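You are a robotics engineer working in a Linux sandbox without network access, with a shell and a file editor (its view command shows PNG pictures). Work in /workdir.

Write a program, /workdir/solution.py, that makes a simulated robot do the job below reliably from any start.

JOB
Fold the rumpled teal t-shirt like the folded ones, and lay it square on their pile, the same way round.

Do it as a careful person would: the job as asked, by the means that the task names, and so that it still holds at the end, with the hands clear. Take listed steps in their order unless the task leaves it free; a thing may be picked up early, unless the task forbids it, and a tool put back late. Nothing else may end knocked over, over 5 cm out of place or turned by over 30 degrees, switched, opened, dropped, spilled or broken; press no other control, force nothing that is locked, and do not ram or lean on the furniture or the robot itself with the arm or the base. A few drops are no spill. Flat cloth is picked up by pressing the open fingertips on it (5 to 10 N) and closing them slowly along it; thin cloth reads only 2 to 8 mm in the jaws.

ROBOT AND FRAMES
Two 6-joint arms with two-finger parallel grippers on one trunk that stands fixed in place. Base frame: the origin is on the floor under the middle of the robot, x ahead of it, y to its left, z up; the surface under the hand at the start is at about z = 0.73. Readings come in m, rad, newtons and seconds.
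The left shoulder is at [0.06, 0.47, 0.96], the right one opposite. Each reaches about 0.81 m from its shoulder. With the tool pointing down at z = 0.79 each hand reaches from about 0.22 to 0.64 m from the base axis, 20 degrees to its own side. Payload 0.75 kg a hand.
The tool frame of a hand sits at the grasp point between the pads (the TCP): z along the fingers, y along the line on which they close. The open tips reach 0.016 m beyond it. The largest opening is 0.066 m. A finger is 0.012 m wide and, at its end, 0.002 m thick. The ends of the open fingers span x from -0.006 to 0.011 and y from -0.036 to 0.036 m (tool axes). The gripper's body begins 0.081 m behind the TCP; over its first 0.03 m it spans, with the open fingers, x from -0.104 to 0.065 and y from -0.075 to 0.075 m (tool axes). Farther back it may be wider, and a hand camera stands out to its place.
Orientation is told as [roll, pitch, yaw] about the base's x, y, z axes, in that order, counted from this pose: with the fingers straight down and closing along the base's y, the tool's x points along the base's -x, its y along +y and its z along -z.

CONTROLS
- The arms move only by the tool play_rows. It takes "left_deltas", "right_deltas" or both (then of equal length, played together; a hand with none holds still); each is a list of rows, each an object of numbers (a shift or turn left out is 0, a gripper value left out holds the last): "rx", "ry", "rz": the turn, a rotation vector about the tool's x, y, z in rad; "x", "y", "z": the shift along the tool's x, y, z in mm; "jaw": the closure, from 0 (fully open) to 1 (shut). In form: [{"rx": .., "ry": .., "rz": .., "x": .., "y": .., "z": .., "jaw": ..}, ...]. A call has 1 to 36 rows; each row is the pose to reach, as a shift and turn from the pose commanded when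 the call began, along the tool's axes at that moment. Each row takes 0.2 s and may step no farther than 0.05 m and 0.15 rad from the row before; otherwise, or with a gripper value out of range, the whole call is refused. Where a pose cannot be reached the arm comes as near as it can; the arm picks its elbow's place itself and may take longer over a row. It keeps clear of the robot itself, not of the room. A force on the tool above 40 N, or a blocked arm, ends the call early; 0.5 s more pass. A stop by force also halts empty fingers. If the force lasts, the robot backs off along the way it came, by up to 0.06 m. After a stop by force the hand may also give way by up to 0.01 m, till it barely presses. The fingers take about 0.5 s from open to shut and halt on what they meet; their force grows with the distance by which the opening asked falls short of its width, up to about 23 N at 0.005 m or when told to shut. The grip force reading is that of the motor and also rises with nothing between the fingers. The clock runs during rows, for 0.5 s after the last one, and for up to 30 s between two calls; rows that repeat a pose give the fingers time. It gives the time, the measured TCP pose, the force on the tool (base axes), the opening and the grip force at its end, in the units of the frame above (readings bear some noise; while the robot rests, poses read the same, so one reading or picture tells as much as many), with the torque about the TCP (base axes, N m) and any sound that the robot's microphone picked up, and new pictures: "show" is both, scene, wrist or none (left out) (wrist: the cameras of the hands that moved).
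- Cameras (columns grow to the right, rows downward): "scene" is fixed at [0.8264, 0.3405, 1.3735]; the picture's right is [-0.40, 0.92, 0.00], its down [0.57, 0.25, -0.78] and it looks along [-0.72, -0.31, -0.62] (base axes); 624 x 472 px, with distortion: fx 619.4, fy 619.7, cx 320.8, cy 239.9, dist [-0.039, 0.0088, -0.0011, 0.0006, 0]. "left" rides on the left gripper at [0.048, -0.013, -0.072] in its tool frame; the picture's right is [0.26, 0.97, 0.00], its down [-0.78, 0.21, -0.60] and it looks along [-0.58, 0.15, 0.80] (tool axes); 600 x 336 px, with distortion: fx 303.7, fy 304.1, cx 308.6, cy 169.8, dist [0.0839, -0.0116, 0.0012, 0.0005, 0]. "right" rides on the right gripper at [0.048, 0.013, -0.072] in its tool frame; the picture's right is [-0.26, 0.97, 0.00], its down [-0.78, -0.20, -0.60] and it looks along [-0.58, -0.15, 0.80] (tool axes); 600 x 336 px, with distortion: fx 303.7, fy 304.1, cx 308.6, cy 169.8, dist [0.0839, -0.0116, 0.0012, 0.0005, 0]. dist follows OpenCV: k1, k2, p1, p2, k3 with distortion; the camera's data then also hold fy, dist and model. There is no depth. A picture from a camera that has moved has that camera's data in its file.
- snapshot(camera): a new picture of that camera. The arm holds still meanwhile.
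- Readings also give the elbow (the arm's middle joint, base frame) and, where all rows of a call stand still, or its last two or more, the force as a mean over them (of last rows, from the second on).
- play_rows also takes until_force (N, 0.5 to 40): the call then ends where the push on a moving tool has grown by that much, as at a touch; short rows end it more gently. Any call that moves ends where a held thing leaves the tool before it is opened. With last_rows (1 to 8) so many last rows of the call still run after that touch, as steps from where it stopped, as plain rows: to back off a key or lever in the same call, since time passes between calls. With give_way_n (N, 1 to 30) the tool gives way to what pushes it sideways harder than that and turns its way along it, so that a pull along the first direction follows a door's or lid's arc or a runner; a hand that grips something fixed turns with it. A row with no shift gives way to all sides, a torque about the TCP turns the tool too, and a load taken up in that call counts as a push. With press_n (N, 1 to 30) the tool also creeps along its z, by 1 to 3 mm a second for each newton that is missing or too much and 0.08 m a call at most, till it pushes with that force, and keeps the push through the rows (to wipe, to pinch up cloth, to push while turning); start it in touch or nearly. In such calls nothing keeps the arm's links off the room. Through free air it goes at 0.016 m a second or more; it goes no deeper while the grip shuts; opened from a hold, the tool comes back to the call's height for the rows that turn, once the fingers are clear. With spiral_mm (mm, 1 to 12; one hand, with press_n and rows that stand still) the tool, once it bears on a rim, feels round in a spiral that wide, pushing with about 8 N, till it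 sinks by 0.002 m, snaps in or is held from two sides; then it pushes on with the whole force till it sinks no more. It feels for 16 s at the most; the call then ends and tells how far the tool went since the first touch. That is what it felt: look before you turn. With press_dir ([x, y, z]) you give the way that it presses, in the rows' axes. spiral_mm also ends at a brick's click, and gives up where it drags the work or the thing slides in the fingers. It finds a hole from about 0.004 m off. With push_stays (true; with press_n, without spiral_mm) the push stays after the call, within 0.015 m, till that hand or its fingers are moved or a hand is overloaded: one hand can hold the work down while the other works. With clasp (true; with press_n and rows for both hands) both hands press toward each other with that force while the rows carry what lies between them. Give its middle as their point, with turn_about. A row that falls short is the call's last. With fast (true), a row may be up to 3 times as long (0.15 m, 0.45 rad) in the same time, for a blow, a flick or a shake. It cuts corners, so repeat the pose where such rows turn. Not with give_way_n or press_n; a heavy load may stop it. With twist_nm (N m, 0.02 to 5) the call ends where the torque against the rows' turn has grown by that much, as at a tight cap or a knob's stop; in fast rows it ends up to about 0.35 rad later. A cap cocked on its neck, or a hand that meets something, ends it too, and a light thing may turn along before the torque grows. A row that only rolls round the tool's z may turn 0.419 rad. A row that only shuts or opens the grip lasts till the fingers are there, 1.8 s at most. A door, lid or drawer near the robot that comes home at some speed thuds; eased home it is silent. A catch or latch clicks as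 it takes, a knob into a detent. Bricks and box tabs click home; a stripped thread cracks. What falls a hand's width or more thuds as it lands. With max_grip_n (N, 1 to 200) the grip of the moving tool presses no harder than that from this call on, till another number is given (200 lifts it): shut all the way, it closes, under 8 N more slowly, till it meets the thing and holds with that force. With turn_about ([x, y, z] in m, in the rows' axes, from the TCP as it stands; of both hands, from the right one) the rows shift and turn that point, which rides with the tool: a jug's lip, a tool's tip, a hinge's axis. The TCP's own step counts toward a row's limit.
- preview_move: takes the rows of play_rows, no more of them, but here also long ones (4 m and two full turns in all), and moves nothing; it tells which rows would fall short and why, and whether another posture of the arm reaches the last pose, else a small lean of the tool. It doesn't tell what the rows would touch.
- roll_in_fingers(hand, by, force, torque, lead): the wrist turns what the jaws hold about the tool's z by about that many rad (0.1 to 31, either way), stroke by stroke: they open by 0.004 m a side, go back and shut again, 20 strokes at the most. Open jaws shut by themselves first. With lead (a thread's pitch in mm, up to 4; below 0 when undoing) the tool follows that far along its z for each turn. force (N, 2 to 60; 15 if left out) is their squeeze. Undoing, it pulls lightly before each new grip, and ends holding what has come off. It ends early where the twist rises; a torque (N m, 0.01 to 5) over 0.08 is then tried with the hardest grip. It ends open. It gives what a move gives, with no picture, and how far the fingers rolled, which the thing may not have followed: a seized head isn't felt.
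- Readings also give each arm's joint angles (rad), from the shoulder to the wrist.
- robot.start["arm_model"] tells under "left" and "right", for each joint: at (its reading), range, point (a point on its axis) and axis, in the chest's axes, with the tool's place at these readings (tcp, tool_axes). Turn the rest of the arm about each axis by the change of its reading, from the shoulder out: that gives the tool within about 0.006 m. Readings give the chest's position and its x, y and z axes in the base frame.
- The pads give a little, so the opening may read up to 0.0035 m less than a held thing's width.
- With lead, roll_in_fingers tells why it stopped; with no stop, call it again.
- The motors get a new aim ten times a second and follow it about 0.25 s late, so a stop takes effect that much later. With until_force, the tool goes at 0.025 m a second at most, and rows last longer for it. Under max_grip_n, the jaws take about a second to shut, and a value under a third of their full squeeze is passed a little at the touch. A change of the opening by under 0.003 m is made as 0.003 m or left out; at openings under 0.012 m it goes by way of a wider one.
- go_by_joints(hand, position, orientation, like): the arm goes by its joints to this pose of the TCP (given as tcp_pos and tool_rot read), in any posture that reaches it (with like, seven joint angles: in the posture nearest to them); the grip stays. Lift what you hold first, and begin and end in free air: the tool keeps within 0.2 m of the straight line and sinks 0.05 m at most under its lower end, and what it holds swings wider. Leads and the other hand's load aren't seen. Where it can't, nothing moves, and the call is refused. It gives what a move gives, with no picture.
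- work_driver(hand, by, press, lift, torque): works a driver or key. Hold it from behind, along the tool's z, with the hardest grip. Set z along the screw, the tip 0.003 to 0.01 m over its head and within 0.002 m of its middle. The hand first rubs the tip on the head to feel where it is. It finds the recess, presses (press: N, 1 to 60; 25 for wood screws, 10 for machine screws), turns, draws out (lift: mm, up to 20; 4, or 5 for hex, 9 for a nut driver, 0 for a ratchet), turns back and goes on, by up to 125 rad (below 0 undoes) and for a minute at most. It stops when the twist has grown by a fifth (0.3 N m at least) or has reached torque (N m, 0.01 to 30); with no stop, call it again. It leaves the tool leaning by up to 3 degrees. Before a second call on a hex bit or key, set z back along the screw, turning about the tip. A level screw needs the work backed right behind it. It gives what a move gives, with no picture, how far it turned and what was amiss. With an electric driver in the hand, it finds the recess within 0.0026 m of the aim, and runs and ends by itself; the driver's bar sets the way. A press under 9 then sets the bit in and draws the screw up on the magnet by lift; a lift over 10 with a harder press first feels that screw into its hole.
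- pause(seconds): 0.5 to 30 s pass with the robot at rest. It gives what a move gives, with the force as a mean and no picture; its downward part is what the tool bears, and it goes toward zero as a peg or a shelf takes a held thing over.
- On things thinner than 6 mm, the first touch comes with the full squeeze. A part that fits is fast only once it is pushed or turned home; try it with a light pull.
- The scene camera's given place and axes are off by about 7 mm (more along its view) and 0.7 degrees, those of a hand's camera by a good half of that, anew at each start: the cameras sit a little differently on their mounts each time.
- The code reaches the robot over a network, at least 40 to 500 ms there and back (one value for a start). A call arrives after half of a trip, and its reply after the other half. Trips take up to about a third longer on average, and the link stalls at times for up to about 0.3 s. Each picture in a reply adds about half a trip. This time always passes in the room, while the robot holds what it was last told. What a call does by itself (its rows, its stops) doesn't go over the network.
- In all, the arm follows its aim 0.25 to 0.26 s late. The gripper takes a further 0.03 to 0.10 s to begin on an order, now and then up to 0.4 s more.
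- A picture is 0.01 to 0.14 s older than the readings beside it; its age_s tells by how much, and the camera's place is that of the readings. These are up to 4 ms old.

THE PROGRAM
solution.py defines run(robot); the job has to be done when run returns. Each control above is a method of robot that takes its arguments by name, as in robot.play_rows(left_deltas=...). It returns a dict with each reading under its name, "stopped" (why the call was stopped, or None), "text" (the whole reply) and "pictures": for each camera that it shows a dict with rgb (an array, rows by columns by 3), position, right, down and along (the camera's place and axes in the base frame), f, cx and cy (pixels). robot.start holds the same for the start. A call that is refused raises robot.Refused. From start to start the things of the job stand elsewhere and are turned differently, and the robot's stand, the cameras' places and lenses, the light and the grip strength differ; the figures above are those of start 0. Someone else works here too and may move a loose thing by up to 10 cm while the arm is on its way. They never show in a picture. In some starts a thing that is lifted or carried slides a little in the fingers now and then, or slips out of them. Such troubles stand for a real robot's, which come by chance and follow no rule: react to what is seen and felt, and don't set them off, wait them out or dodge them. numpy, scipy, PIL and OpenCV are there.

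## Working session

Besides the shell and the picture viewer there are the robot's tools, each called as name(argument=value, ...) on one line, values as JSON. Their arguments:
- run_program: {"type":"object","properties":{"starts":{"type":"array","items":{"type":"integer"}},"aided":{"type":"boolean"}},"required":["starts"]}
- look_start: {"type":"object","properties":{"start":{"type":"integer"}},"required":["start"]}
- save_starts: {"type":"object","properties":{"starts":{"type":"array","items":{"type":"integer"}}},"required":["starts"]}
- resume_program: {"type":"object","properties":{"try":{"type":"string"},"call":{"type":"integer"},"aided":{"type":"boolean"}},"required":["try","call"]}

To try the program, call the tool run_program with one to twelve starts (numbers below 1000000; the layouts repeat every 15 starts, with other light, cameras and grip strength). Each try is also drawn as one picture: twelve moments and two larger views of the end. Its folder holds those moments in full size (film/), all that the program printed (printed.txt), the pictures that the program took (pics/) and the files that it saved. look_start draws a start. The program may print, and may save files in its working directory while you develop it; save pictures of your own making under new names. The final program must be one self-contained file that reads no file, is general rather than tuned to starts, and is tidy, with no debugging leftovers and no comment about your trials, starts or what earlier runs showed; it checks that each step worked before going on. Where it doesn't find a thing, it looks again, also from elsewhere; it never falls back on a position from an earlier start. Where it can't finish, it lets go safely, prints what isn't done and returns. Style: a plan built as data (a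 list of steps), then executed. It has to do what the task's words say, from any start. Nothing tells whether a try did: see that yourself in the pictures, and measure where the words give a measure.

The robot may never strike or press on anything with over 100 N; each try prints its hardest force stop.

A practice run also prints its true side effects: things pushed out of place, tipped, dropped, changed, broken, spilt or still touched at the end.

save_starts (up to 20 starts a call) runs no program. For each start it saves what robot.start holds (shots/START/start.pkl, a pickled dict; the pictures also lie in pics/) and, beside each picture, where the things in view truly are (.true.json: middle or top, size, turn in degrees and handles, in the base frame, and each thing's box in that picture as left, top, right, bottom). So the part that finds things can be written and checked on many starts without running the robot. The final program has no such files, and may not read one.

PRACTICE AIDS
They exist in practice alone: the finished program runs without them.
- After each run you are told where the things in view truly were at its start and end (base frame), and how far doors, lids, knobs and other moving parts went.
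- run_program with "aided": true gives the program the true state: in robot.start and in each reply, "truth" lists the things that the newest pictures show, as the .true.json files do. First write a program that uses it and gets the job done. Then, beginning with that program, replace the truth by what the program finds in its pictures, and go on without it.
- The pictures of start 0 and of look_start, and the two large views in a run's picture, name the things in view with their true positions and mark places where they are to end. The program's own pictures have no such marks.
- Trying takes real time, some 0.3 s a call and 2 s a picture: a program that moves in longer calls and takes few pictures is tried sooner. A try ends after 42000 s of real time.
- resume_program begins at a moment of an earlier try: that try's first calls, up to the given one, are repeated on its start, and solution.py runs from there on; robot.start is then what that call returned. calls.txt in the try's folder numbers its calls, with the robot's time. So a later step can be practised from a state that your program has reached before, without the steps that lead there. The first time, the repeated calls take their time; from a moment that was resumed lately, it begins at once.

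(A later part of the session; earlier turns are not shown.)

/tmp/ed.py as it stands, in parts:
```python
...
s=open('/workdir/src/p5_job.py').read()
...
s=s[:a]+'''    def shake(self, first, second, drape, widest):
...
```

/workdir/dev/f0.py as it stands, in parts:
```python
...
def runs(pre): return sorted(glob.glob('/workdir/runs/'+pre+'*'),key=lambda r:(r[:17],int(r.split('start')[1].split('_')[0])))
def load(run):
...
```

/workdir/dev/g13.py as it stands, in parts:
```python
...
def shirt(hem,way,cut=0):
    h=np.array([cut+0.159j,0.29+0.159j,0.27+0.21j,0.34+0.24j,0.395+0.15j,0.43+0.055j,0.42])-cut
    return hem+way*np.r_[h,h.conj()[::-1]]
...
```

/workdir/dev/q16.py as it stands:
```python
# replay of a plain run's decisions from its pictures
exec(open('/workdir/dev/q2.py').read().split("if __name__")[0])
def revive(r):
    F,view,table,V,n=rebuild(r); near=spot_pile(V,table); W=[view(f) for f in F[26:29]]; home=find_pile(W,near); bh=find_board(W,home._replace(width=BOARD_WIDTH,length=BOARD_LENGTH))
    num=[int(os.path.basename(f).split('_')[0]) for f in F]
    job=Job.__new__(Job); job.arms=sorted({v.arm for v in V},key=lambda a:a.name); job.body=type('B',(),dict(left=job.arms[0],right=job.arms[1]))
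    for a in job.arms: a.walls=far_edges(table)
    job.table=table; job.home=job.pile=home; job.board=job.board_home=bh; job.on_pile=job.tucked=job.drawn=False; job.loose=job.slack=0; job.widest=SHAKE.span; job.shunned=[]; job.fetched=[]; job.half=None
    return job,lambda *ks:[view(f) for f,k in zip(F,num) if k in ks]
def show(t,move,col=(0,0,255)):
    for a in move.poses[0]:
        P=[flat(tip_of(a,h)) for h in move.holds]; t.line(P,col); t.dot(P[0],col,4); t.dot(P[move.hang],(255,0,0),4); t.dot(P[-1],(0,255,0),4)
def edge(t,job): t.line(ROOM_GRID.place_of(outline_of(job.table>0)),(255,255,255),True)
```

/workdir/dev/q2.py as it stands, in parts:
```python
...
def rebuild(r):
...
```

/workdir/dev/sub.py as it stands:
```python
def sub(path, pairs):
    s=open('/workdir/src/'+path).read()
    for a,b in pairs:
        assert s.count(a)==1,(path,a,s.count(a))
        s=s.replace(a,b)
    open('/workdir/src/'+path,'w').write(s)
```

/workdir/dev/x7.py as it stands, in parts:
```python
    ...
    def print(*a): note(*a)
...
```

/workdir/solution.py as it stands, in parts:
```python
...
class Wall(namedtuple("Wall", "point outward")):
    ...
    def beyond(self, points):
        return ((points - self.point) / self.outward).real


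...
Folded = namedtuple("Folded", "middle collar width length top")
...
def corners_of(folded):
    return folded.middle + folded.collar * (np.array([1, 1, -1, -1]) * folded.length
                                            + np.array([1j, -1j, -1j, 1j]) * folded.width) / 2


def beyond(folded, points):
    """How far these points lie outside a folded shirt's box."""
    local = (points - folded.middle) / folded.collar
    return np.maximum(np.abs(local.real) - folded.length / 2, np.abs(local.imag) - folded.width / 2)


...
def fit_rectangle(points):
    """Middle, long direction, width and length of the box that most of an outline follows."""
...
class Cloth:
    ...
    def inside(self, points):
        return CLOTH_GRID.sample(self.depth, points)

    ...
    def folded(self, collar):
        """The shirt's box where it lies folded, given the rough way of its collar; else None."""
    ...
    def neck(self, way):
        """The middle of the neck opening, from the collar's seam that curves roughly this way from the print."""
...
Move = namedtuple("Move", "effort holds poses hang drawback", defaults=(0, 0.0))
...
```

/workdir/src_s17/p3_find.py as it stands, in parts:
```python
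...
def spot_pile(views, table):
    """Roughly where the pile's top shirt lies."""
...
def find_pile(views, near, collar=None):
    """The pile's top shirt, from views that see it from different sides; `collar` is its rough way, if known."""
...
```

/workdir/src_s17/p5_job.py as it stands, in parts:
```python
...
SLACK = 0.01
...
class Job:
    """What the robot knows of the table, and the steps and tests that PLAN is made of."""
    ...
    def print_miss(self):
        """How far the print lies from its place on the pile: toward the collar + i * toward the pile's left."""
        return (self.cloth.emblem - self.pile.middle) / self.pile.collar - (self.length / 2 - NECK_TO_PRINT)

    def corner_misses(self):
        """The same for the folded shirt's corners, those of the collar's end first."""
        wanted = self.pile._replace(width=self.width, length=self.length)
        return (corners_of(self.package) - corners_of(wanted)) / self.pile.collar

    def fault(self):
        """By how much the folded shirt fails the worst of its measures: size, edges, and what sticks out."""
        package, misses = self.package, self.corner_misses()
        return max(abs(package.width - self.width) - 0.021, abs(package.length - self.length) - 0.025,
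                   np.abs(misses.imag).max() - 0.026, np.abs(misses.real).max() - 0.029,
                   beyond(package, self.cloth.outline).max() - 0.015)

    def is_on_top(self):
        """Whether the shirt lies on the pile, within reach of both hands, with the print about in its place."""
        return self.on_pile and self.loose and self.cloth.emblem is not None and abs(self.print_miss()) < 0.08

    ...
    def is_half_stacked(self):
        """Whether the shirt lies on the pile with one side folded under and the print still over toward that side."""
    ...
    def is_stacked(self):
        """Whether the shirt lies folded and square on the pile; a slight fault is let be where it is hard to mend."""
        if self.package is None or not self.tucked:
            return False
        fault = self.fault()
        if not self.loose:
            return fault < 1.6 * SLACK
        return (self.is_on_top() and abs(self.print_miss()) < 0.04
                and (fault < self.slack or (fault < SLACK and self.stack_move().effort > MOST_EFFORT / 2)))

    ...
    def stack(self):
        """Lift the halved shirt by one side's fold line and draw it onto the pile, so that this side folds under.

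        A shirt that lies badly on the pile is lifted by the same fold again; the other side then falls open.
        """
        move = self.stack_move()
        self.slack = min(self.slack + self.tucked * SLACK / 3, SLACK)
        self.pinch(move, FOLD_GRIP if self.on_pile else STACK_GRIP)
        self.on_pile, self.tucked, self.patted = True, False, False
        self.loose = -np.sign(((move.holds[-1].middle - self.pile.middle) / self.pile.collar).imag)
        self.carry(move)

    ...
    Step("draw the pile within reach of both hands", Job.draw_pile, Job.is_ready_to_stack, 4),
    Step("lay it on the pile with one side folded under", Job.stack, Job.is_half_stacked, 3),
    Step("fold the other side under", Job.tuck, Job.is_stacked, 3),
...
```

View /workdir/viz/a.png

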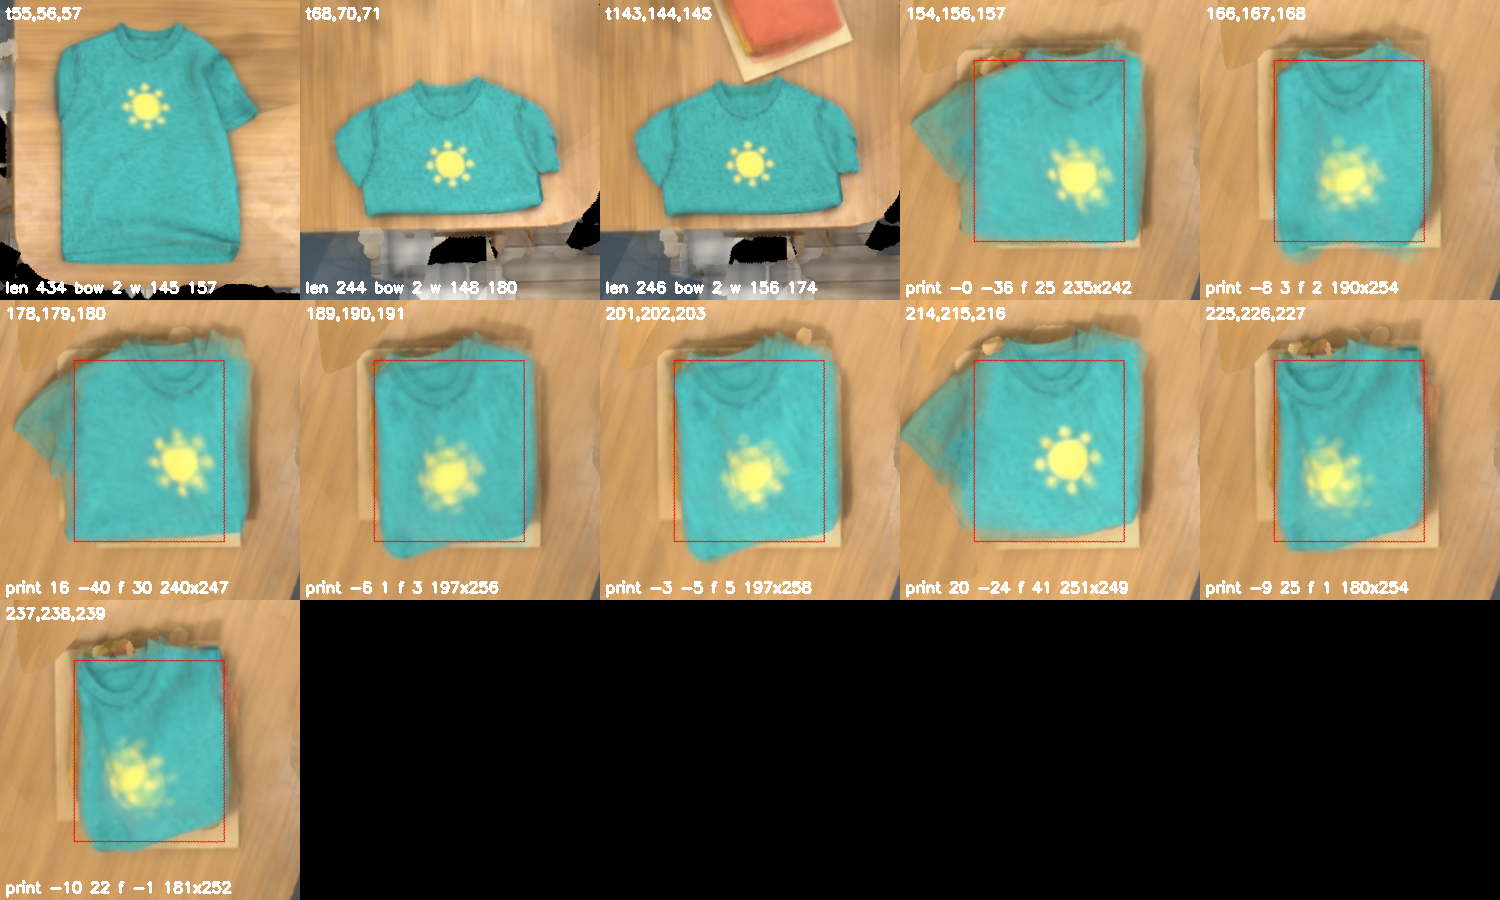

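View /workdir/viz/b.png

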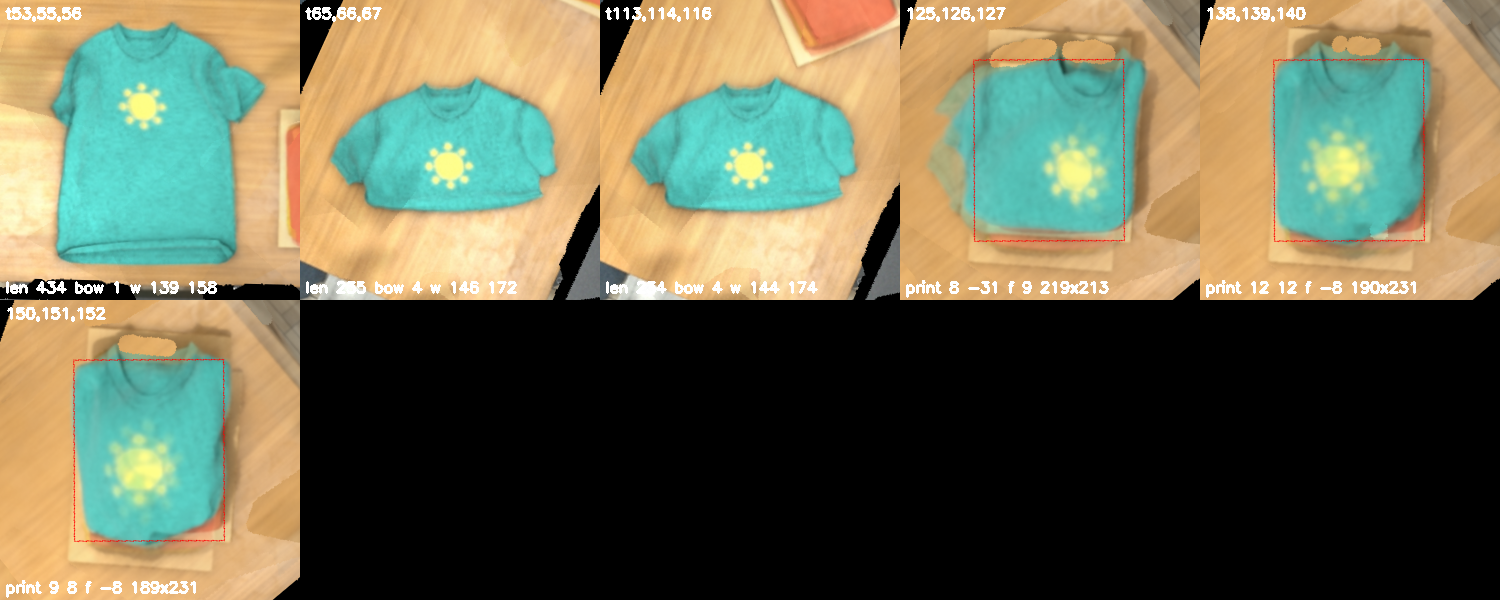

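```bash
cd /workdir && for r in runs/0{3[6-9],4?,5?}_*; do n=$(grep -c "^lay it on the pile" $r/printed.txt); [ "$n" -gt 1 ] && echo "$r $n $(ls $r | tr '\n' ' ')" ; done; cat dev/f0.py
```

```text
runs/050_start304 4 calls.txt film film.png pics printed.txt solution.py 
runs/050_start309 5 calls.txt film film.png pics printed.txt solution.py 
runs/050_start310 2 calls.txt film film.png pics printed.txt solution.py 
runs/051_start349 3 calls.txt film film.png pics printed.txt solution.py 
runs/055_start407 3 calls.txt film film.png pics printed.txt solution.py 
import sys,pickle,time,glob,os
exec(''.join(open(f).read() for f in sorted(glob.glob('/workdir/src/p*.py'))))
np.set_printoptions(precision=3,suppress=True,linewidth=170)
MEAN=[np.mean([pickle.load(open(f,'rb'))[k] for f in glob.glob('/workdir/dev/err_*.pkl')],0)*(np.arange(17)<11) for k in (0,1)]
def runs(pre): return sorted(glob.glob('/workdir/runs/'+pre+'*'),key=lambda r:(r[:17],int(r.split('start')[1].split('_')[0])))
def load(run):
    log=pickle.load(open(run+'/log.pkl','rb')) if os.path.exists(run+'/log.pkl') else [pickle.load(open(f,'rb')) for f in sorted(glob.glob(run+'/log/*.pkl'))]; arms=[Arm('left',1),Arm('right',-1)]
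    f=f"/workdir/dev/err_{run.split('start')[1].split('_')[0]}.pkl"; E=pickle.load(open(f,'rb')) if os.path.exists(f) else MEAN
    for a,e in zip(arms,E): a.errors=e.copy()
    if os.path.exists(run+'/state.pkl'):
        S=pickle.load(open(run+'/state.pkl','rb'))
        for a,e,f in zip(arms,S['errors'],S['fingers']): a.errors=e; a.fingers=f
    def views(*idx):
        out=[]
        for i in idx:
            o=log[i]
            for a in arms:
                if a.name in (o.get('pictures') or {}):
                    j=i
                    while a.name+'_tcp_pos' not in log[j]: j-=1
                    a.take_reading(log[j]); v=View(a,o['pictures'][a.name]); v.r,v.g,v.b=np.moveaxis(v.rgb,-1,0); out.append(v)
        return out
    return log,arms,views
class Tile:
    def __init__(s,views,c,half,z=0.735,n=500,label=''):
        for v in views: v.r,v.g,v.b=np.moveaxis(v.rgb,-1,0)
        s.g=Grid(c-half*(1+1j),c+half*(1+1j),2*half/n); s.n=n
        s.im=np.ascontiguousarray(np.stack(mosaic(views,s.g,z,'b','g','r')[:3],-1)[:n,:n][::-1,::-1].astype(np.uint8)); s.text(label)
    def text(s,t,row=0): cv2.putText(s.im,t,(5,18+18*row),0,0.55,(255,255,255),2)
    def px(s,p): i=(p-s.g.low)/s.g.cell; return (int(round(s.n-1-i.imag)),int(round(s.n-1-i.real)))
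    def dot(s,p,col=(0,0,255),r=3):
        for q in np.atleast_1d(p): cv2.circle(s.im,s.px(q),r,col,-1)
    def line(s,P,col=(0,0,255),closed=False): cv2.polylines(s.im,[np.array([s.px(p) for p in P])],closed,col,1)
def sheet(tiles,w=3,name='a'):
    t=[getattr(x,'im',x) for x in tiles]
    while len(t)%w: t.append(t[0]*0)
    cv2.imwrite(f'/workdir/viz/{name}.png',np.vstack([np.hstack(t[i:i+w]) for i in range(0,len(t),w)]))
def teal(o):
    t=[t for t in o.get('truth',[]) if 'teal' in t['name']]; return t[0] if t else None
def box(F): return F.middle+F.collar*(np.array([1,1,-1,-1])*F.length/2+1j*np.array([1,-1,-1,1])*F.width/2)
def state(run): return pickle.load(open(run+'/state.pkl','rb'))
if 'table' in Cloth.__init__.__code__.co_varnames[:3]:
    _Cloth=Cloth
    def Cloth(views,z=CLOTH_Z): return _Cloth(views,np.ones(ROOM_GRID.shape),z)
```

```bash
cd /workdir && sed -n 1,215p src/p4_plan.py
```

```text
# ---------------------------------------------------------------- choosing poses

# Postures for looking, the same for both hands but mirrored: x, y, z, yaw, pitch, roll.
OVERVIEWS = [(0.48, 0.14, 1.15, 0.6, -0.6, -0.6), (0.4, 0.3, 1.2, 0.4, -0.4, -0.4), (0.28, 0.29, 1.2, 0.7, -0.7, -0.3)]
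SURVEY = [(0.3, 0.27, 1.15, 1.8, -0.8, -0.5), (0.53, 0.24, 1.05, 1.8, -0.8, 0.5), (0.38, 0.15, 1.25, 0.8, -0.5, -0.6),
          *OVERVIEWS, (0.41, 0.13, 0.98, -0.5, -0.4, -0.6), (0.5, 0.2, 0.98, -1.0, -0.3, 0.5),
          (0.57, 0.25, 0.98, -2.3, -0.1, 0.4), (0.54, 0.13, 0.98, -2.7, -0.2, 0.3), (0.54, 0.29, 0.98, -2.6, 0.1, 0.0),
          (0.37, 0.13, 1.25, -2.7, -0.9, 0.5), (0.29, 0.22, 1.15, 2.4, -0.8, -0.6)]


def posture(arm, x, y, z, yaw, pitch, roll):
    return Pose(np.array([x, y * arm.side, z]), tool_axes(yaw * arm.side, pitch, roll * arm.side))


def vantage(sample, points, z, earlier):
    """A pose from which the camera of a sample view sees these points whole, sharply and from a new side."""
    arm, random = sample.arm, np.random.default_rng(len(earlier))
    yaw, pitch, roll, distance, across, down = random.uniform(
        (-np.pi, -1.0, -0.7, 0.25, -0.25, -0.25), (np.pi, 0.6, 0.7, 0.6, 0.25, 0.05), (30000, 6)).T
    axes = tool_axes(yaw, pitch, roll)
    camera = axes @ sample.mount.axes
    sight = np.einsum("nij,nj->ni", camera, at(across + 1j * down, 1.0))
    origin = at(points.mean(), z) - distance[:, None] * sight
    position = origin - axes @ sample.mount.position
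    free = np.pad(~arm.fingers[1:-1, 1:-1], 1).astype(np.uint8)
    margin = cv2.remap(cv2.distanceTransform(free, cv2.DIST_L2, 3),
                       sample.pixels_of((at(points, z) - origin[:, None]) @ camera), None, cv2.INTER_NEAREST)
    slant = flat(sight) / -sight[:, 2]
    x, y, height = position.T
    cost = (arm.strain(position, axes, 0.88) + excess((0.97 - height) / 0.02) + excess((x - 0.72) / 0.03)
            + excess(-y * arm.side / 0.03) + excess((18 - margin) / 6).sum(1)
            + 5 * distance + np.abs(slant) ** 2 + 0.03 * ((arm.solve(position, axes)[0] - arm.angles) ** 2).sum(1))
    for view in earlier:
        ray = at(points.mean(), z) - view.camera().position
        cost += 4 * np.exp(-np.abs(slant - flat(ray) / -ray[2]) ** 2 / 0.4 ** 2)
    return Pose(position[cost.argmin()], axes[cost.argmin()])


# Fingertips with cloth between them: their middle and height, the line from the right hand to the left,
# how far apart they are, and how far the fingers had best lean ahead, square to that line.
Hold = namedtuple("Hold", "middle z line span lean", defaults=(0.0, 0.0))


def tip_of(arm, hold):
    return at(hold.middle + arm.side * hold.line * hold.span / 2, hold.z)


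def pinches(first, second, z=TABLE_Z):
    """The two ways of taking a pair of points, one with each hand."""
    return [Hold((first + second) / 2, z, sign * unit(first - second), np.abs(first - second)) for sign in (1, -1)]


class Leans:
    """Attitudes that a hand may take on a line of cloth, and how awkward it is to pinch in each.

    The fingers close across the line, and in the pinch their tips are level. `care` tells how much twisting
    the cloth matters, `stride` how far a joint may turn from one hold to the next.
    """

    def __init__(self, yaws, pitches, rolls, care, stride):
        self.care, self.stride = care, stride
        yaw, pitch, roll = (part.ravel() for part in np.meshgrid(yaws, pitches, rolls))
        self.axes = tool_axes(yaw, pitch, roll)
        self.ahead = np.arctan2(-self.axes[:, 1, 2], -self.axes[:, 2, 2])
        self.awkward = care * yaw ** 2 + pitch ** 2 + excess((np.abs(pitch) - 0.6) / 0.1)
        self.pinching = np.flatnonzero(np.isclose(roll, 0) & (np.abs(pitch) < 0.8) & (care * yaw ** 2 < 2.5))


ROUGH = Leans([0.0], fan(0.9, 13), fan(1.4, 9), 6, 3.0)
WRY = Leans(fan(0.6, 5), fan(0.75, 11), [0.0], 6, 3.0)
FINE = Leans(fan(0.9, 13), fan(0.9, 13), fan(1.5, 21), 6, 1.2)
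LOOSE = Leans(fan(1.5, 13), fan(0.9, 13), fan(1.5, 11), 0.4, 1.5)
ALOFT = Leans(fan(0.3, 3), fan(0.75, 7), fan(1.2, 9), 6, 3.0)


def crowding(arm, hold, axes):
    """Grows from 0 as the gripper's body nears the plane halfway to the other hand."""
    span = np.asarray(hold.span)[..., None]
    inward = -arm.side * flat(gripper_body(-FINGERTIP * axes[..., 2], axes)) / np.asarray(hold.line)[..., None, None]
    return (span > 0) * excess((inward.real.max(-1) + 0.014 - span / 2) / 0.005)


def route(arm, holds, leans, pile):
    """How hard it is to pinch at the first hold and go through the others, and the hand's axes at each.

    The fields of the holds may be arrays, to weigh many moves at once.
    """
    totals, attitudes, pinching = [], [], leans.pinching
    twist = leans.care * (1 - leans.axes[pinching, 0] @ leans.axes[:, 0].T)
    for facing in (1, -1):
        total, chosen, angles = 0, [], []
        for hold in holds:
            axes = ((tool_axes(np.angle(facing * hold.line)) @ FINGERS_DOWN)[..., None, :, :]
                    @ (leans.axes if chosen else leans.axes[pinching]))
            tip = tip_of(arm, hold)[..., None, :]
            cost = 3 * arm.strain(tip - FINGERTIP * axes[..., 2], axes, pile=pile) + 3 * crowding(arm, hold, axes)
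            if chosen:
                cost = cost + 0.25 * (facing * leans.ahead - np.asarray(hold.lean)[..., None]) ** 2
                cost = cost[..., None, :] + twist
                axes = np.take_along_axis(axes, cost.argmin(-1)[..., None, None], -3)
                total = total + cost.min(-1)
            else:
                total = cost + leans.awkward[pinching]
            chosen.append(axes)
            angles.append(arm.solve(tip - FINGERTIP * axes[..., 2], axes)[0])
        totals.append(total + 10 * excess(np.abs(np.diff(angles, axis=0)) - leans.stride).sum((0, -1)))
        attitudes.append(np.stack(chosen, -3))
    totals, attitudes = np.concatenate(totals, -1), np.concatenate(attitudes, -4)
    best = totals.argmin(-1)[..., None, None, None, None]
    return totals.min(-1), np.take_along_axis(attitudes, best, -4)[..., 0, :, :, :]


def crossing(hold):
    """Grows from 0 as the hands cross over."""
    return excess((-hold.line.imag - 0.2) / 0.15)


def effort(arms, holds, leans=ROUGH, pile=None):
    """A rough measure of how hard these moves are."""
    return sum(route(arm, holds, leans, pile)[0] for arm in arms) + (len(arms) > 1) * crossing(holds[0])


def stretch(arms, holds):
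    """A still rougher measure: it grows from 0 as the holds get too far from the shoulders."""
    return sum(excess((np.linalg.norm(tip_of(arm, hold) - arm.shoulder, axis=-1) - 0.72) / 0.03)
               for hold in holds for arm in arms)


def gap(poses):
    """The least distance between the middle lines of the two arms."""
    lines = []
    for arm, pose in poses.items():
        joints = arm.links(arm.solve(*pose)[0])[0]
        lines.append(np.r_[np.linspace(joints[2], joints[4], 7), np.linspace(joints[4], pose.position, 5)])
    return np.linalg.norm(lines[0][:, None] - lines[1], axis=-1).min() if len(lines) > 1 else np.inf


def squeeze(*stops):
    """By how much the arms come too close as they travel through these sets of poses."""
    gaps = [gap({arm: by_joints(arm, start[arm], end[arm], share) for arm in end})
            for start, end in zip(stops, stops[1:]) for share in np.linspace(0, 1, 13)]
    return max(min(0.2, gaps[0], gaps[-1]) - min(gaps), 0.0)


def in_turn(starts, ends):
    """The stops on the way of both hands to new poses: they go together unless it is safer that one goes first."""
    return min([[ends]] + [[{**starts, arm: ends[arm]}, ends] for arm in ends], key=lambda way: squeeze(starts, *way))


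# How hard a move is, the poses of the hands at each hold, the number of the hold at which the cloth hangs before
# it is laid down, and what else speaks against the move.
Move = namedtuple("Move", "effort holds poses hang drawback", defaults=(0, 0.0))


def cheapest(moves):
    return min(moves, key=lambda move: move.effort + move.drawback)


def plan_move(arms, lift, lay, leans=FINE, pile=None):
    holds = lift + lay
    cost, poses = 0, [{} for _ in holds]
    for arm in arms:
        own, attitudes = route(arm, holds, leans, pile)
        for hold, axes, stop in zip(holds, attitudes, poses):
            stop[arm] = Pose(tip_of(arm, hold) - FINGERTIP * axes[:, 2], axes)
        cost += own
    return Move(cost + sum(excess((0.135 - gap(stop)) / 0.01) for stop in poses), holds, poses, len(lift))


def swing_between(first, last):
    """The angle from one line of the hands to another, the way round that does not cross the arms."""
    return np.angle(last / 1j) - np.angle(first / 1j)


def lifting(pinch, hang, clear):
    """Holds that take the cloth from the pinch straight up by `clear` and then round to where it hangs."""
    swing = swing_between(pinch.line, hang.line)
    count = max(3, int(np.ceil(abs(swing) / 0.45)))
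    return [pinch] + [Hold(pinch.middle + share * (hang.middle - pinch.middle),
                           pinch.z + max(np.sqrt(share) * (hang.z - pinch.z), clear),
                           pinch.line * np.exp(1j * share * swing),
                           pinch.span + share * (hang.span - pinch.span), share * hang.lean)
                      for share in np.arange(count) / count]


# How cloth is laid down by dragging it: the span of the hands; their way, as distance still to go and
# height; the outline that the cloth will have, as distance behind the hands + i * place along their line;
# and how far it is first lifted straight up.
Drape = namedtuple("Drape", "span way outline clear", defaults=(0.06,))


def drape_holds(drape, middle, line, trail, floor=TABLE_Z):
    return [Hold(middle - 1j * line * trail * behind, floor + height, line, drape.span, 0.5 * trail)
            for behind, height in drape.way]


def cramp(room, points):
    """Grows from 0 as cloth at these points nears the bounds of the room."""
    margin = ROOM_GRID.sample(room, points)
    return (excess((0.015 - margin) / 0.012) + 0.15 * excess(1 - margin / 0.06)).sum(0)


def plan_drape(arms, room, pinch, drape, trail, afterwards, leans=FINE):
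    """The best move that takes the cloth at the pinch and lays it down again within the room.

    The cloth comes to lie ahead of the hands' line if `trail` is 1 and behind it if -1. `afterwards` tells how
    hard the next step would be, given a function that places points of the drape's outline on the table.
    """
    middles, lines = (part.ravel() for part in np.meshgrid(
        ROOM_GRID.points[::5, ::5][room[::5, ::5] > 0], 1j * np.exp(1j * np.radians(np.arange(-96, 97, 8)))))

    def place(local, part=slice(None)):
        return middles[part] + lines[part] * (local.imag - 1j * trail * local.real)
```

```bash
cd /workdir && cat runs/050_start304/printed.txt; ls runs/050_start304/pics | grep png | sed 's/.png//;s/_left/L/;s/_right/R/' | tr '\n' ' '; echo; cat runs/050_start309/printed.txt | head -30
```

```text
shake it out until its hem shows
lay it flat and face up
fold it in half
draw the pile within reach of both hands
lay it on the pile with one side folded under
  setback: stopped in row 15 (right hand): the force on the tool passed its limit at 40 N (the readings are from after the stop) (hand on the other arm); the commanded pose is now the measured one
lay it on the pile with one side folded under
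  setback: the hands cannot do that from here
draw the pile within reach of both hands
lay it on the pile with one side folded under
fold the other side under
lay it on the pile with one side folded under
fold the other side under
pat it flat
slide the pile back to its place
Done: the shirt lies folded on the pile.
000L 000R 000_scene 001L 001R 002L 002R 004L 004R 005L 005R 007L 007R 008L 008R 009L 009R 011L 011R 012L 012R 014L 014R 015L 015R 016L 016R 018L 018R 022R 023R 025R 026L 026R 028L 028R 029L 029R 032L 032R 041L 041R 042L 042R 044L 044R 047L 047R 053L 053R 055L 055R 056L 056R 059L 059R 065L 065R 067L 067R 068L 068R 069L 069R 070L 070R 072L 072R 073L 073R 074L 074R 075L 075R 077L 077R 078L 078R 079L 079R 080L 080R 084R 085R 086R 093R 094R 096R 103R 104R 107R 114R 116R 117R 124R 127R 128R 129L 129R 130L 130R 131L 131R 132L 132R 133L 133R 135L 135R 136L 136R 137L 137R 138L 138R 139L 139R 140L 140R 141L 141R 142L 142R 147L 147R 148L 148R 149L 149R 150L 150R 152L 152R 153L 153R 154L 154R 155L 155R 156L 156R 157L 157R 158L 158R 159L 159R 161L 161R 163L 163R 164L 164R 165L 165R 166L 166R 167L 167R 169L 169R 170L 170R 171L 171R 172L 172R 173L 173R 174L 174R 175L 175R 176L 176R 180R 181R 182R 183L 183R 184L 184R 185L 185R 186L 186R 187L 187R 189L 189R 190L 190R 191L 191R 192L 192R 193L 193R 194L 194R 195L 195R 196L 196R 201L 201R 208R 209R 210R 213L 213R 220R 221R 223R 225L 225R 232R 233R 234R 237L 237R 243R 244R 246R 256R 257R 258R 259R 260R 261R 269R 270R 271R 278R 279R 280R 286R 287R 288R 295R 297R 299R 305R 306R 307R 308R 309R 311R 
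shake it out until its hem shows
lay it flat and face up
fold it in half
draw the pile within reach of both hands
lay it on the pile with one side folded under
fold the other side under
lay it on the pile with one side folded under
  setback: a pinch came up empty
lay it on the pile with one side folded under
  setback: a pinch came up empty
fold the other side under
  setback: the hands cannot do that from here
lay it on the pile with one side folded under
  setback: a pinch came up empty
lay it on the pile with one side folded under
  setback: a pinch came up empty
bring the shirt within reach of both hands
bring the shirt within reach of both hands
shake it out until its hem shows
  setback: the shirt slipped out
  setback: the shirt cannot be found on the table
  setback: the shirt cannot be found on the table
  setback: the shirt cannot be found on the table
Not done: shake it out until its hem shows; lay it flat and face up; fold it in half; draw the pile within reach of both hands; lay it on the pile with one side folded under; fold the other side under; pat it flat; slide the pile back to its place
```

```bash
cd /workdir && cat > dev/q18.py <<'EOF'
# more measures of the folded shirt after the last tuck, after the pat and at the end; cached as pickles
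exec(open('/workdir/dev/q2.py').read().split("if __name__")[0])
R=[r for p in ('051','055','050') for r in runs(p) if 'Done:' in open(r+'/printed.txt').read()][int(sys.argv[1])::2]
for r in R:
    F,view,table,V,n=rebuild(r); near=spot_pile(V,table); home=find_pile([view(f) for f in F[26:29]],near)
    num=[int(os.path.basename(f).split('_')[0]) for f in F]
    last=max(i for i,k in enumerate(num) if num.count(k)==2); out=[]
    for W in (F[last+1:last+4],F[last+4:last+7],F[-3:]):
        W=[view(f) for f in W]; C=_Cloth(W,table,home.top+0.018); out.append(C)
    keep=[]
    for C in out:
        d={k:v for k,v in C.__dict__.items()}
        for k in ('depth','creases'):
            if k in d: d[k]=d[k].astype(np.float32)
        keep.append(d)
    pickle.dump((tuple(home),keep),open('/tmp/fin_%s.pkl'%r.split('start')[1],'wb')); print(r,flush=True)
EOF
time (python dev/q18.py 0 > /tmp/a.txt 2>&1 & python dev/q18.py 1 > /tmp/b.txt 2>&1; wait); tail -n 2 /tmp/a.txt /tmp/b.txt; ls /tmp/fin_* | wc -l
```

```text
==> /tmp/a.txt <==
/workdir/runs/050_start312
/workdir/runs/050_start315

==> /tmp/b.txt <==
/workdir/runs/050_start311
/workdir/runs/050_start314
35
real	7m10.034s
user	13m18.045s
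sys	0m8.445s
```

```bash
cd /workdir && cat src/p*.py | cmp - solution.py && diff -r src src_s17 && echo "solution.py = s17"; ls /tmp/fin_* | wc -l; cat > dev/q19.py <<'EOF'
exec(open('/workdir/dev/f0.py').read())
def cloths(s):
    home,keep=pickle.load(open('/tmp/fin_%s.pkl'%s,'rb')); out=[]
    for d in keep:
        C=_Cloth.__new__(_Cloth); C.__dict__.update(d); out.append(C)
    return Folded(*home),out
def rough(C):
    m,w,_,_=fit_rectangle(C.outline)
    return max((w*1j**k for k in range(4)),key=lambda w:((m-C.emblem)/w).real)
if __name__=='__main__':
  for f in sorted(glob.glob('/tmp/fin_*')):
    s=f[9:-4]; home,Cs=cloths(s); line=s
    for C in Cs:
        if C.area==0 or C.emblem is None: line+=' | -'; continue
        K=C.folded(rough(C))
        if K is None: line+=' | no box'; continue
        e=(C.emblem-K.middle)/K.collar*1e3; n=(C.neck(K.collar)-K.middle)/K.collar*1e3
        g=np.abs(corners_of(K)[:,None]-C.outline).min(1)*1e3*(C.inside(corners_of(K))<0)
        line+=' | %3.0fx%3.0f p%4.0f n%4.0f g %2.0f %2.0f %2.0f %2.0f f%.2f'%(K.width*1e3,K.length*1e3,e.imag,n.imag,*g,C.area/K.width/K.length)
    print(line)
EOF
python dev/q19.py
```

```text
solution.py = s17
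35
303 | 199x230 p   5 n  -1 g 18 24 16  7 f0.96 | 201x228 p   4 n   0 g 18 22 13 14 f0.95 | 201x220 p   1 n  -3 g 10 20 15 15 f0.96
304 | 194x206 p   4 n  -4 g  3 18 10  6 f0.98 | 195x220 p   4 n  -4 g 14 28 10  3 f0.95 | 195x206 p   7 n   5 g  2 16  9  5 f0.98
305 | 191x231 p   6 n  -2 g 27 19 18  2 f0.94 | 192x223 p   6 n  -8 g 30 14 11  6 f0.94 | 195x215 p  12 n  -2 g 25 18 15  6 f0.95
306 | 197x221 p   5 n  -1 g 15 16  9 12 f0.95 | 199x224 p   6 n  -2 g 16 17 11 17 f0.94 | 200x218 p   1 n  -1 g 15 16  7 15 f0.95
307 | 178x218 p  -8 n -20 g 14 16  6 11 f0.97 | 181x217 p -11 n  -1 g 12 16  4 12 f0.96 | 184x207 p -11 n   5 g 12  8  6 15 f0.96
308 | 186x225 p   5 n   1 g 23  8 25  5 f0.93 | 188x223 p   6 n  -0 g 19  8 21  9 f0.94 | 188x222 p   4 n  -2 g 22  7 21  8 f0.94
310 | 194x227 p   8 n   2 g 26 13 23  7 f0.93 | 193x228 p   7 n   1 g 27 15 19 12 f0.92 | 192x222 p   2 n   2 g 31 11 20  8 f0.94
311 | 198x219 p   2 n  -8 g 13 13 16 10 f0.96 | 199x223 p   2 n -30 g 14 14 11 15 f0.96 | 203x223 p   3 n -13 g 15 17 13 16 f0.96
312 | 188x226 p  12 n  -4 g 12 18  9  7 f0.95 | 189x231 p  10 n   0 g 15 23  9 12 f0.94 | 190x228 p   9 n -13 g 13 21  9 10 f0.96
313 | 190x241 p   6 n  -8 g 37 26 15  3 f0.89 | 192x242 p   5 n  -5 g 36 25 11  7 f0.90 | 195x236 p  -0 n -10 g 34 17 15  1 f0.92
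314 | 193x219 p  -5 n  -5 g 19 10  5  7 f0.97 | 193x218 p  -6 n -10 g 19 11  3  7 f0.96 | 194x204 p  -8 n  -4 g  6  8  5 10 f0.98
315 | 194x210 p   0 n -12 g 11 14 13 10 f0.96 | 196x209 p   2 n -14 g 11 15 14 10 f0.95 | 195x207 p   5 n -11 g  5 11 18  9 f0.96
316 | 193x225 p   1 n  -3 g 19 16 15  5 f0.95 | 192x225 p   2 n   0 g 18 19 10  6 f0.95 | 195x219 p  -1 n -11 g 13 13 15 10 f0.97
317 | 187x224 p  16 n   0 g 11 12 13  7 f0.97 | 186x222 p  14 n  -6 g  9 12 12 10 f0.98 | 189x221 p  17 n  13 g 10 14 11  8 f0.97
319 | 193x223 p   9 n  -1 g 14 17 13  0 f0.96 | 193x224 p   8 n   4 g 15 17 11  4 f0.96 | 190x218 p  -5 n -13 g 14 14  7  6 f0.96
322 | 181x213 p -10 n   8 g 12 24  6 11 f0.96 | 180x216 p  -9 n  -9 g 11 22  5 10 f0.96 | 181x210 p  -2 n  14 g  6 17  7  9 f0.95
324 | 188x235 p   6 n   6 g 29 31 18  3 f0.91 | 190x224 p   8 n  12 g 24 21 15  8 f0.95 | 189x217 p   6 n   2 g 17 16 16  9 f0.96
329 | 199x227 p   9 n   3 g 25 23  8  4 f0.96 | 198x227 p   6 n  -4 g 28 22  6  8 f0.95 | 192x219 p -13 n -15 g 16 21  9 14 f0.95
330 | 200x231 p  -1 n   1 g  9 20 29 13 f0.94 | 201x237 p  -3 n   1 g 13 22 30 10 f0.94 | 204x229 p  -4 n  -6 g  9 16 24 14 f0.96
334 | 200x221 p  -4 n  -4 g 25 14 23  7 f0.93 | 200x223 p  -7 n  -3 g 29 15 16 13 f0.94 | 196x212 p -11 n -35 g 19  8 14 19 f0.94
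337 | 176x219 p -11 n   5 g 15 22 11 13 f0.94 | 175x217 p -14 n -14 g 14 20  6  9 f0.95 | 177x217 p -14 n   8 g 19 16  5 11 f0.94
349 | 177x227 p -18 n -24 g 17 17 12 20 f0.95 | 178x227 p -20 n -14 g 16 15 11 18 f0.95 | 180x220 p -10 n  -8 g 12 13 15 18 f0.96
364 | 188x224 p   9 n -11 g 15 11 13  0 f0.96 | 192x226 p   7 n -11 g 17 12 11  0 f0.96 | 197x219 p  -4 n  12 g 17  8 15  7 f0.94
400 | 201x225 p  11 n  -3 g 22 22 14  8 f0.95 | 201x226 p  13 n  11 g 21 22 12 13 f0.96 | 196x218 p   4 n  -0 g 17 14 11 15 f0.97
401 | 195x219 p   9 n   5 g 15 15 17  5 f0.96 | 196x221 p   8 n   4 g 15 16 11  8 f0.96 | 201x218 p   9 n  -1 g 11 17 17  9 f0.96
402 | 187x223 p  13 n  -9 g 21  8  6  9 f0.96 | 189x222 p   9 n -11 g 22 10  3 16 f0.96 | 188x217 p  -8 n  -4 g 20  6  3 17 f0.97
403 | 191x223 p  14 n -10 g 28 11 18  3 f0.94 | 191x221 p  10 n -14 g 27 10 18  3 f0.95 | 195x218 p  13 n  -3 g 21  9 23  5 f0.95
405 | 185x235 p   4 n  -6 g 11 28 11  9 f0.95 | 186x227 p   1 n -13 g  8 23 14  7 f0.95 | 185x220 p   6 n  -6 g  6 24 14  9 f0.96
407 | 177x251 p  31 n  35 g 14 11 29  6 f0.94 | 178x250 p  31 n  35 g 13 10 34  9 f0.93 | 240x181 p -17 n -21 g  3 32 11 12 f0.94
408 | 194x240 p   2 n   4 g 29 19 12  4 f0.95 | 194x239 p   1 n  -3 g 29 20  6  6 f0.95 | 194x228 p  -3 n  -3 g 20 24  6  6 f0.96
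409 | 187x223 p   8 n -18 g  4  5 21 15 f0.96 | 188x225 p   7 n -17 g  4  5 16 16 f0.96 | 187x225 p  -4 n -22 g  5  2 17 12 f0.96
410 | 192x233 p  17 n  17 g 19 25  9  3 f0.95 | 192x234 p  16 n  16 g 20 26  7  8 f0.95 | 191x220 p   7 n  -7 g 13 10  7  7 f0.98
411 | 192x225 p  -3 n -17 g 16 12  6  8 f0.97 | 194x225 p  -3 n  -7 g 17 13  4  9 f0.97 | 194x215 p  -9 n  -7 g 12  9  4 12 f0.98
412 | 184x218 p -12 n   6 g 21 11  8  7 f0.96 | 183x215 p -10 n   2 g 19  7 10  4 f0.97 | 182x210 p -11 n  15 g 19  0 10  5 f0.97
413 | 185x228 p  12 n -14 g 23  7 33 18 f0.93 | 184x229 p  10 n -10 g 19  7 32 25 f0.92 | 186x229 p  10 n   2 g 14 12 34 19 f0.92
```

```bash
cd /workdir && python - <<'EOF'
exec(open('/workdir/dev/sub.py').read())
sub('p5_job.py',[
('''        """By how much the folded shirt fails the worst of its measures: size, edges, and what sticks out."""
        package, misses = self.package, self.corner_misses()
        return max(abs(package.width - self.width) - 0.021, abs(package.length - self.length) - 0.025,
''','''        """By how much the folded shirt fails the worst of its measures: size, edges, and what sticks out.

        The collar stands up and makes the shirt look longer than it is, so more is allowed in that direction.
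        """
        package, misses = self.package, self.corner_misses()
        return max(abs(package.width - self.width) - 0.021, abs(package.length - self.length - 0.0025) - 0.0275,
'''),
('''    def is_on_top(self):
''','''    def is_centred(self):
        """Whether the print, and with it the collar, lies in the middle of the folded shirt."""
        return abs(((self.cloth.emblem - self.package.middle) / self.package.collar).imag) < 0.025

    def is_on_top(self):
'''),
('''        return (self.is_on_top() and abs(self.print_miss()) < 0.04
''','''        return (self.is_on_top() and abs(self.print_miss()) < 0.04 and self.is_centred()
'''),
('self.tucked * SLACK / 3','self.tucked * SLACK / 2'),
('Job.stack, Job.is_half_stacked, 3)','Job.stack, Job.is_half_stacked, 2)'),
])
EOF
cat > dev/q20.py <<'EOF'
exec(open('/workdir/dev/q16.py').read())
r=runs(sys.argv[1])[0]; job,get=revive(r); W=get(*map(int,sys.argv[3].split(','))); job.pile=find_pile(W,spot_pile(W,job.table))
job.on_pile=job.tucked=True; job.loose=1; job.slack=0; job.stack_move=lambda:Move(0,[],[])
for grp in sys.argv[2].split(';'):
    job.cloth=_Cloth(get(*map(int,grp.split(','))),job.table,job.pile.top+0.018); job.package=job.cloth.folded(job.pile.collar)
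    print(grp,'fault %.1f'%(job.fault()*1e3),'centred',job.is_centred(),'stacked',job.is_stacked(),'half',job.is_half_stacked())
EOF
(python dev/q20.py 055_start407 "166,167,168;189,190,191;225,226,227;237,238,239" 139,140,142 & python dev/q20.py 055_start413 "138,139,140;150,151,152" 110,111,112; wait)
cat src/p*.py > solution.py; awk 'length>120' solution.py | wc -l; diff -r src src_s17
```

```text
138,139,140 fault -8.5 centred True stacked True half False
150,151,152 fault -7.9 centred True stacked True half False
166,167,168 fault -4.4 centred True stacked True half False
189,190,191 fault 2.7 centred True stacked False half False
225,226,227 fault -3.3 centred False stacked False half False
237,238,239 fault -0.5 centred False stacked False half False
0
diff -r src/p5_job.py src_s17/p5_job.py
258,261c258
<         """By how much the folded shirt fails the worst of its measures: size, edges, and what sticks out.
< 
<         The collar stands up and makes the shirt look longer than it is, so more is allowed in that direction.
<         """
---
>         """By how much the folded shirt fails the worst of its measures: size, edges, and what sticks out."""
263c260
<         return max(abs(package.width - self.width) - 0.021, abs(package.length - self.length - 0.0025) - 0.0275,
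---
>         return max(abs(package.width - self.width) - 0.021, abs(package.length - self.length) - 0.025,
267,270d263
<     def is_centred(self):
<         """Whether the print, and with it the collar, lies in the middle of the folded shirt."""
<         return abs(((self.cloth.emblem - self.package.middle) / self.package.collar).imag) < 0.025
< 
294c287
<         return (self.is_on_top() and abs(self.print_miss()) < 0.04 and self.is_centred()
---
>         return (self.is_on_top() and abs(self.print_miss()) < 0.04
573c566
<         self.slack = min(self.slack + self.tucked * SLACK / 2, SLACK)
---
>         self.slack = min(self.slack + self.tucked * SLACK / 3, SLACK)
727c720
<     Step("lay it on the pile with one side folded under", Job.stack, Job.is_half_stacked, 2),
---
>     Step("lay it on the pile with one side folded under", Job.stack, Job.is_half_stacked, 3),
```

```bash
cd /workdir && cp -r src src_s18 && python - <<'EOF'
exec(open('/workdir/dev/sub.py').read())
sub('p5_job.py',[
('''its measures: size, edges, and what sticks out.
''','''its measures: size, edges, corners, and what sticks out.
'''),
('''                   np.abs(misses.imag).max() - 0.026, np.abs(misses.real).max() - 0.029,
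                   beyond(package, self.cloth.outline).max() - 0.015)
''','''                   np.abs(misses.imag).max() - 0.026, np.abs(misses.real).max() - 0.029,
                   -self.cloth.inside(corners_of(package)[2:]).min() - 0.03,
                   beyond(package, self.cloth.outline).max() - 0.015)
'''),
])
EOF
grep -n "def depth" -A6 src/p2_view.py; python - <<'EOF'
exec(open('/workdir/dev/q19.py').read().split("if __name__")[0])
for f in sorted(glob.glob('/tmp/fin_*')):
    s=f[9:-4]; home,Cs=cloths(s)
    print(s,[round(-1e3*C.inside(corners_of(C.folded(rough(C)))[2:]).min()) for C in Cs[:2]],end='; ')
EOF
cat src/p*.py > solution.py; awk 'length>120' solution.py | wc -l
```

```text
44:    def depth(self, mask):
45-        """How far each cell lies inside the mask; negative outside."""
46-        inner, outer = (cv2.distanceTransform(part.astype(np.uint8), cv2.DIST_L2, 5) for part in (mask, ~mask))
47-        return self.cell * np.where(mask, inner - 0.5, 0.5 - outer)
48-
49-
50-class View:
303 [14, 13]; 304 [9, 8]; 305 [17, 10]; 306 [10, 15]; 307 [10, 10]; 308 [24, 20]; 310 [22, 17]; 311 [14, 14]; 312 [7, 11]; 313 [14, 10]; 314 [6, 6]; 315 [12, 13]; 316 [14, 9]; 317 [12, 10]; 319 [12, 10]; 322 [10, 8]; 324 [16, 13]; 329 [7, 7]; 330 [27, 29]; 334 [22, 14]; 337 [11, 8]; 349 [19, 17]; 364 [12, 10]; 400 [13, 12]; 401 [16, 10]; 402 [7, 15]; 403 [17, 17]; 405 [9, 13]; 407 [27, 32]; 408 [10, 5]; 409 [19, 15]; 410 [8, 7]; 411 [7, 8]; 412 [7, 8]; 413 [32, 30]; 0
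```

run_program(starts=[413,407])

```text
start 413: the program crashed; ended at 2129 s after 587 calls; force stops 0; side effects: pile board was pushed out of place; picture: runs/056_start413/film.png
truly, at the start (base frame, m): small teal t-shirt middle [0.351, 0.192, 0.762], its own corners (two of the hem, then the upper outer ends) [[0.275, 0.168, 0.731], [0.343, 0.194, 0.731], [0.422, 0.108, 0.731], [0.279, 0.253, 0.731]], the middle of its top edge [0.437, 0.19, 0.735], 21% lying open; folded orange t-shirt middle [0.37, -0.31, 0.769], turned -89.0 degrees; folded yellow t-shirt middle [0.38, -0.305, 0.748], turned -91.0 degrees; linen board middle [0.375, -0.305, 0.734], turned -90.0 degrees
truly, at the end (base frame, m): small teal t-shirt middle [0.418, -0.206, 0.785], its own corners (two of the hem, then the upper outer ends) [[0.521, -0.149, 0.762], [0.468, -0.238, 0.784], [0.447, -0.181, 0.781], [0.536, -0.065, 0.732]], the middle of its top edge [0.513, -0.295, 0.776], 40% lying open; folded orange t-shirt middle [0.428, -0.203, 0.769], turned -120.0 degrees; folded yellow t-shirt middle [0.435, -0.202, 0.748], turned -123.0 degrees; linen board middle [0.427, -0.197, 0.734], turned -123.0 degrees
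truly, parts that move: coffee mill crank turns from 0 (shut) to 360 (open) degrees: -0 at the start, -0 to -0 on the way, -0 at the end; coffee mill drawer slides from 0 (shut) to 70 (open) mm: -0 at the start, -0 to -0 on the way, -0 at the end
d not help
lay it flat and face up
  setback: the hands cannot do that from here
shake it out until its hem shows
string it out if nothing else helped
shake it out until its hem shows
  setback: the shirt seems to have been moved
shake it out until its hem shows
string it out if nothing else helped
shake it out until its hem shows
bring the shirt within reach of both hands
shake it out until its hem shows
string it out if nothing else helped
shake it out until its hem shows
string it out if nothing else helped
shake it out until its hem shows
lay it flat and face up
lay it flat and face up
fold it in half
draw the pile within reach of both hands
draw the pile within reach of both hands
lay it on the pile with one side folded under
fold the other side under
lay it on the pile with one side folded under
fold the other side under
bring the shirt within reach of both hands
bring the shirt within reach of both hands
shake it out until its hem shows
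  setback: the shirt slipped out of one hand
shake it out until its hem shows
  setback: the shirt slipped out of one hand
string it out if nothing else helped
shake it out until its hem shows
shake it by other corners if the first pair did not help
shake it out until its hem shows
lay it flat and face up
lay it flat and face up
fold it in half
draw the pile within reach of both hands
lay it on the pile with one side folded under
Traceback (most recent call last):
  File "solution.py", line 2014, in run
    job.return_pile()
    ~~~~~~~~~~~~~~~^^
  File "solution.py", line 1958, in return_pile
    self.move_pile(self.next_return)
    ~~~~~~~~~~~~~~^^^^^^^^^^^^^^^^^^
  File "solution.py", line 1949, in move_pile
    self.measure_pile(self.pile.middle, self.pile.collar)
    ~~~~~~~~~~~~~~~~~^^^^^^^^^^^^^^^^^^^^^^^^^^^^^^^^^^^^
  File "solution.py", line 1389, in measure_pile
    pile = self.pile_under_shirt(views, collar) if self.on_pile else find_pile(views, near, collar)
           ~~~~~~~~~~~~~~~~~~~~~^^^^^^^^^^^^^^^
  File "solution.py", line 1410, in pile_under_shirt
    pile = carried(self.pile, self.package, package)
  File "solution.py", line 577, in carried
    slant = after.collar / before.collar
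                           ^^^^^^^^^^^^^
AttributeError: 'NoneType' object has no attribute 'collar'

start 407: the program ran to its end; ended at 648 s after 169 calls; force stops 0; side effects: none; picture: runs/056_start407/film.png
truly, at the start (base frame, m): small teal t-shirt middle [0.329, -0.015, 0.762], its own corners (two of the hem, then the upper outer ends) [[0.251, -0.007, 0.731], [0.323, -0.011, 0.731], [0.362, -0.121, 0.731], [0.288, 0.07, 0.731]], the middle of its top edge [0.408, -0.051, 0.735], 21% lying open
truly, at the end (base frame, m): small teal t-shirt middle [0.391, -0.52, 0.794], its own corners (two of the hem, then the upper outer ends) [[0.404, -0.446, 0.781], [0.459, -0.538, 0.797], [0.412, -0.481, 0.785], [0.398, -0.449, 0.789]], the middle of its top edge [0.505, -0.513, 0.78], 29% lying open
shake it out until its hem shows
lay it flat and face up
fold it in half
draw the pile within reach of both hands
lay it on the pile with one side folded under
fold the other side under
pat it flat
slide the pile back to its place
Done: the shirt lies folded on the pile.
```

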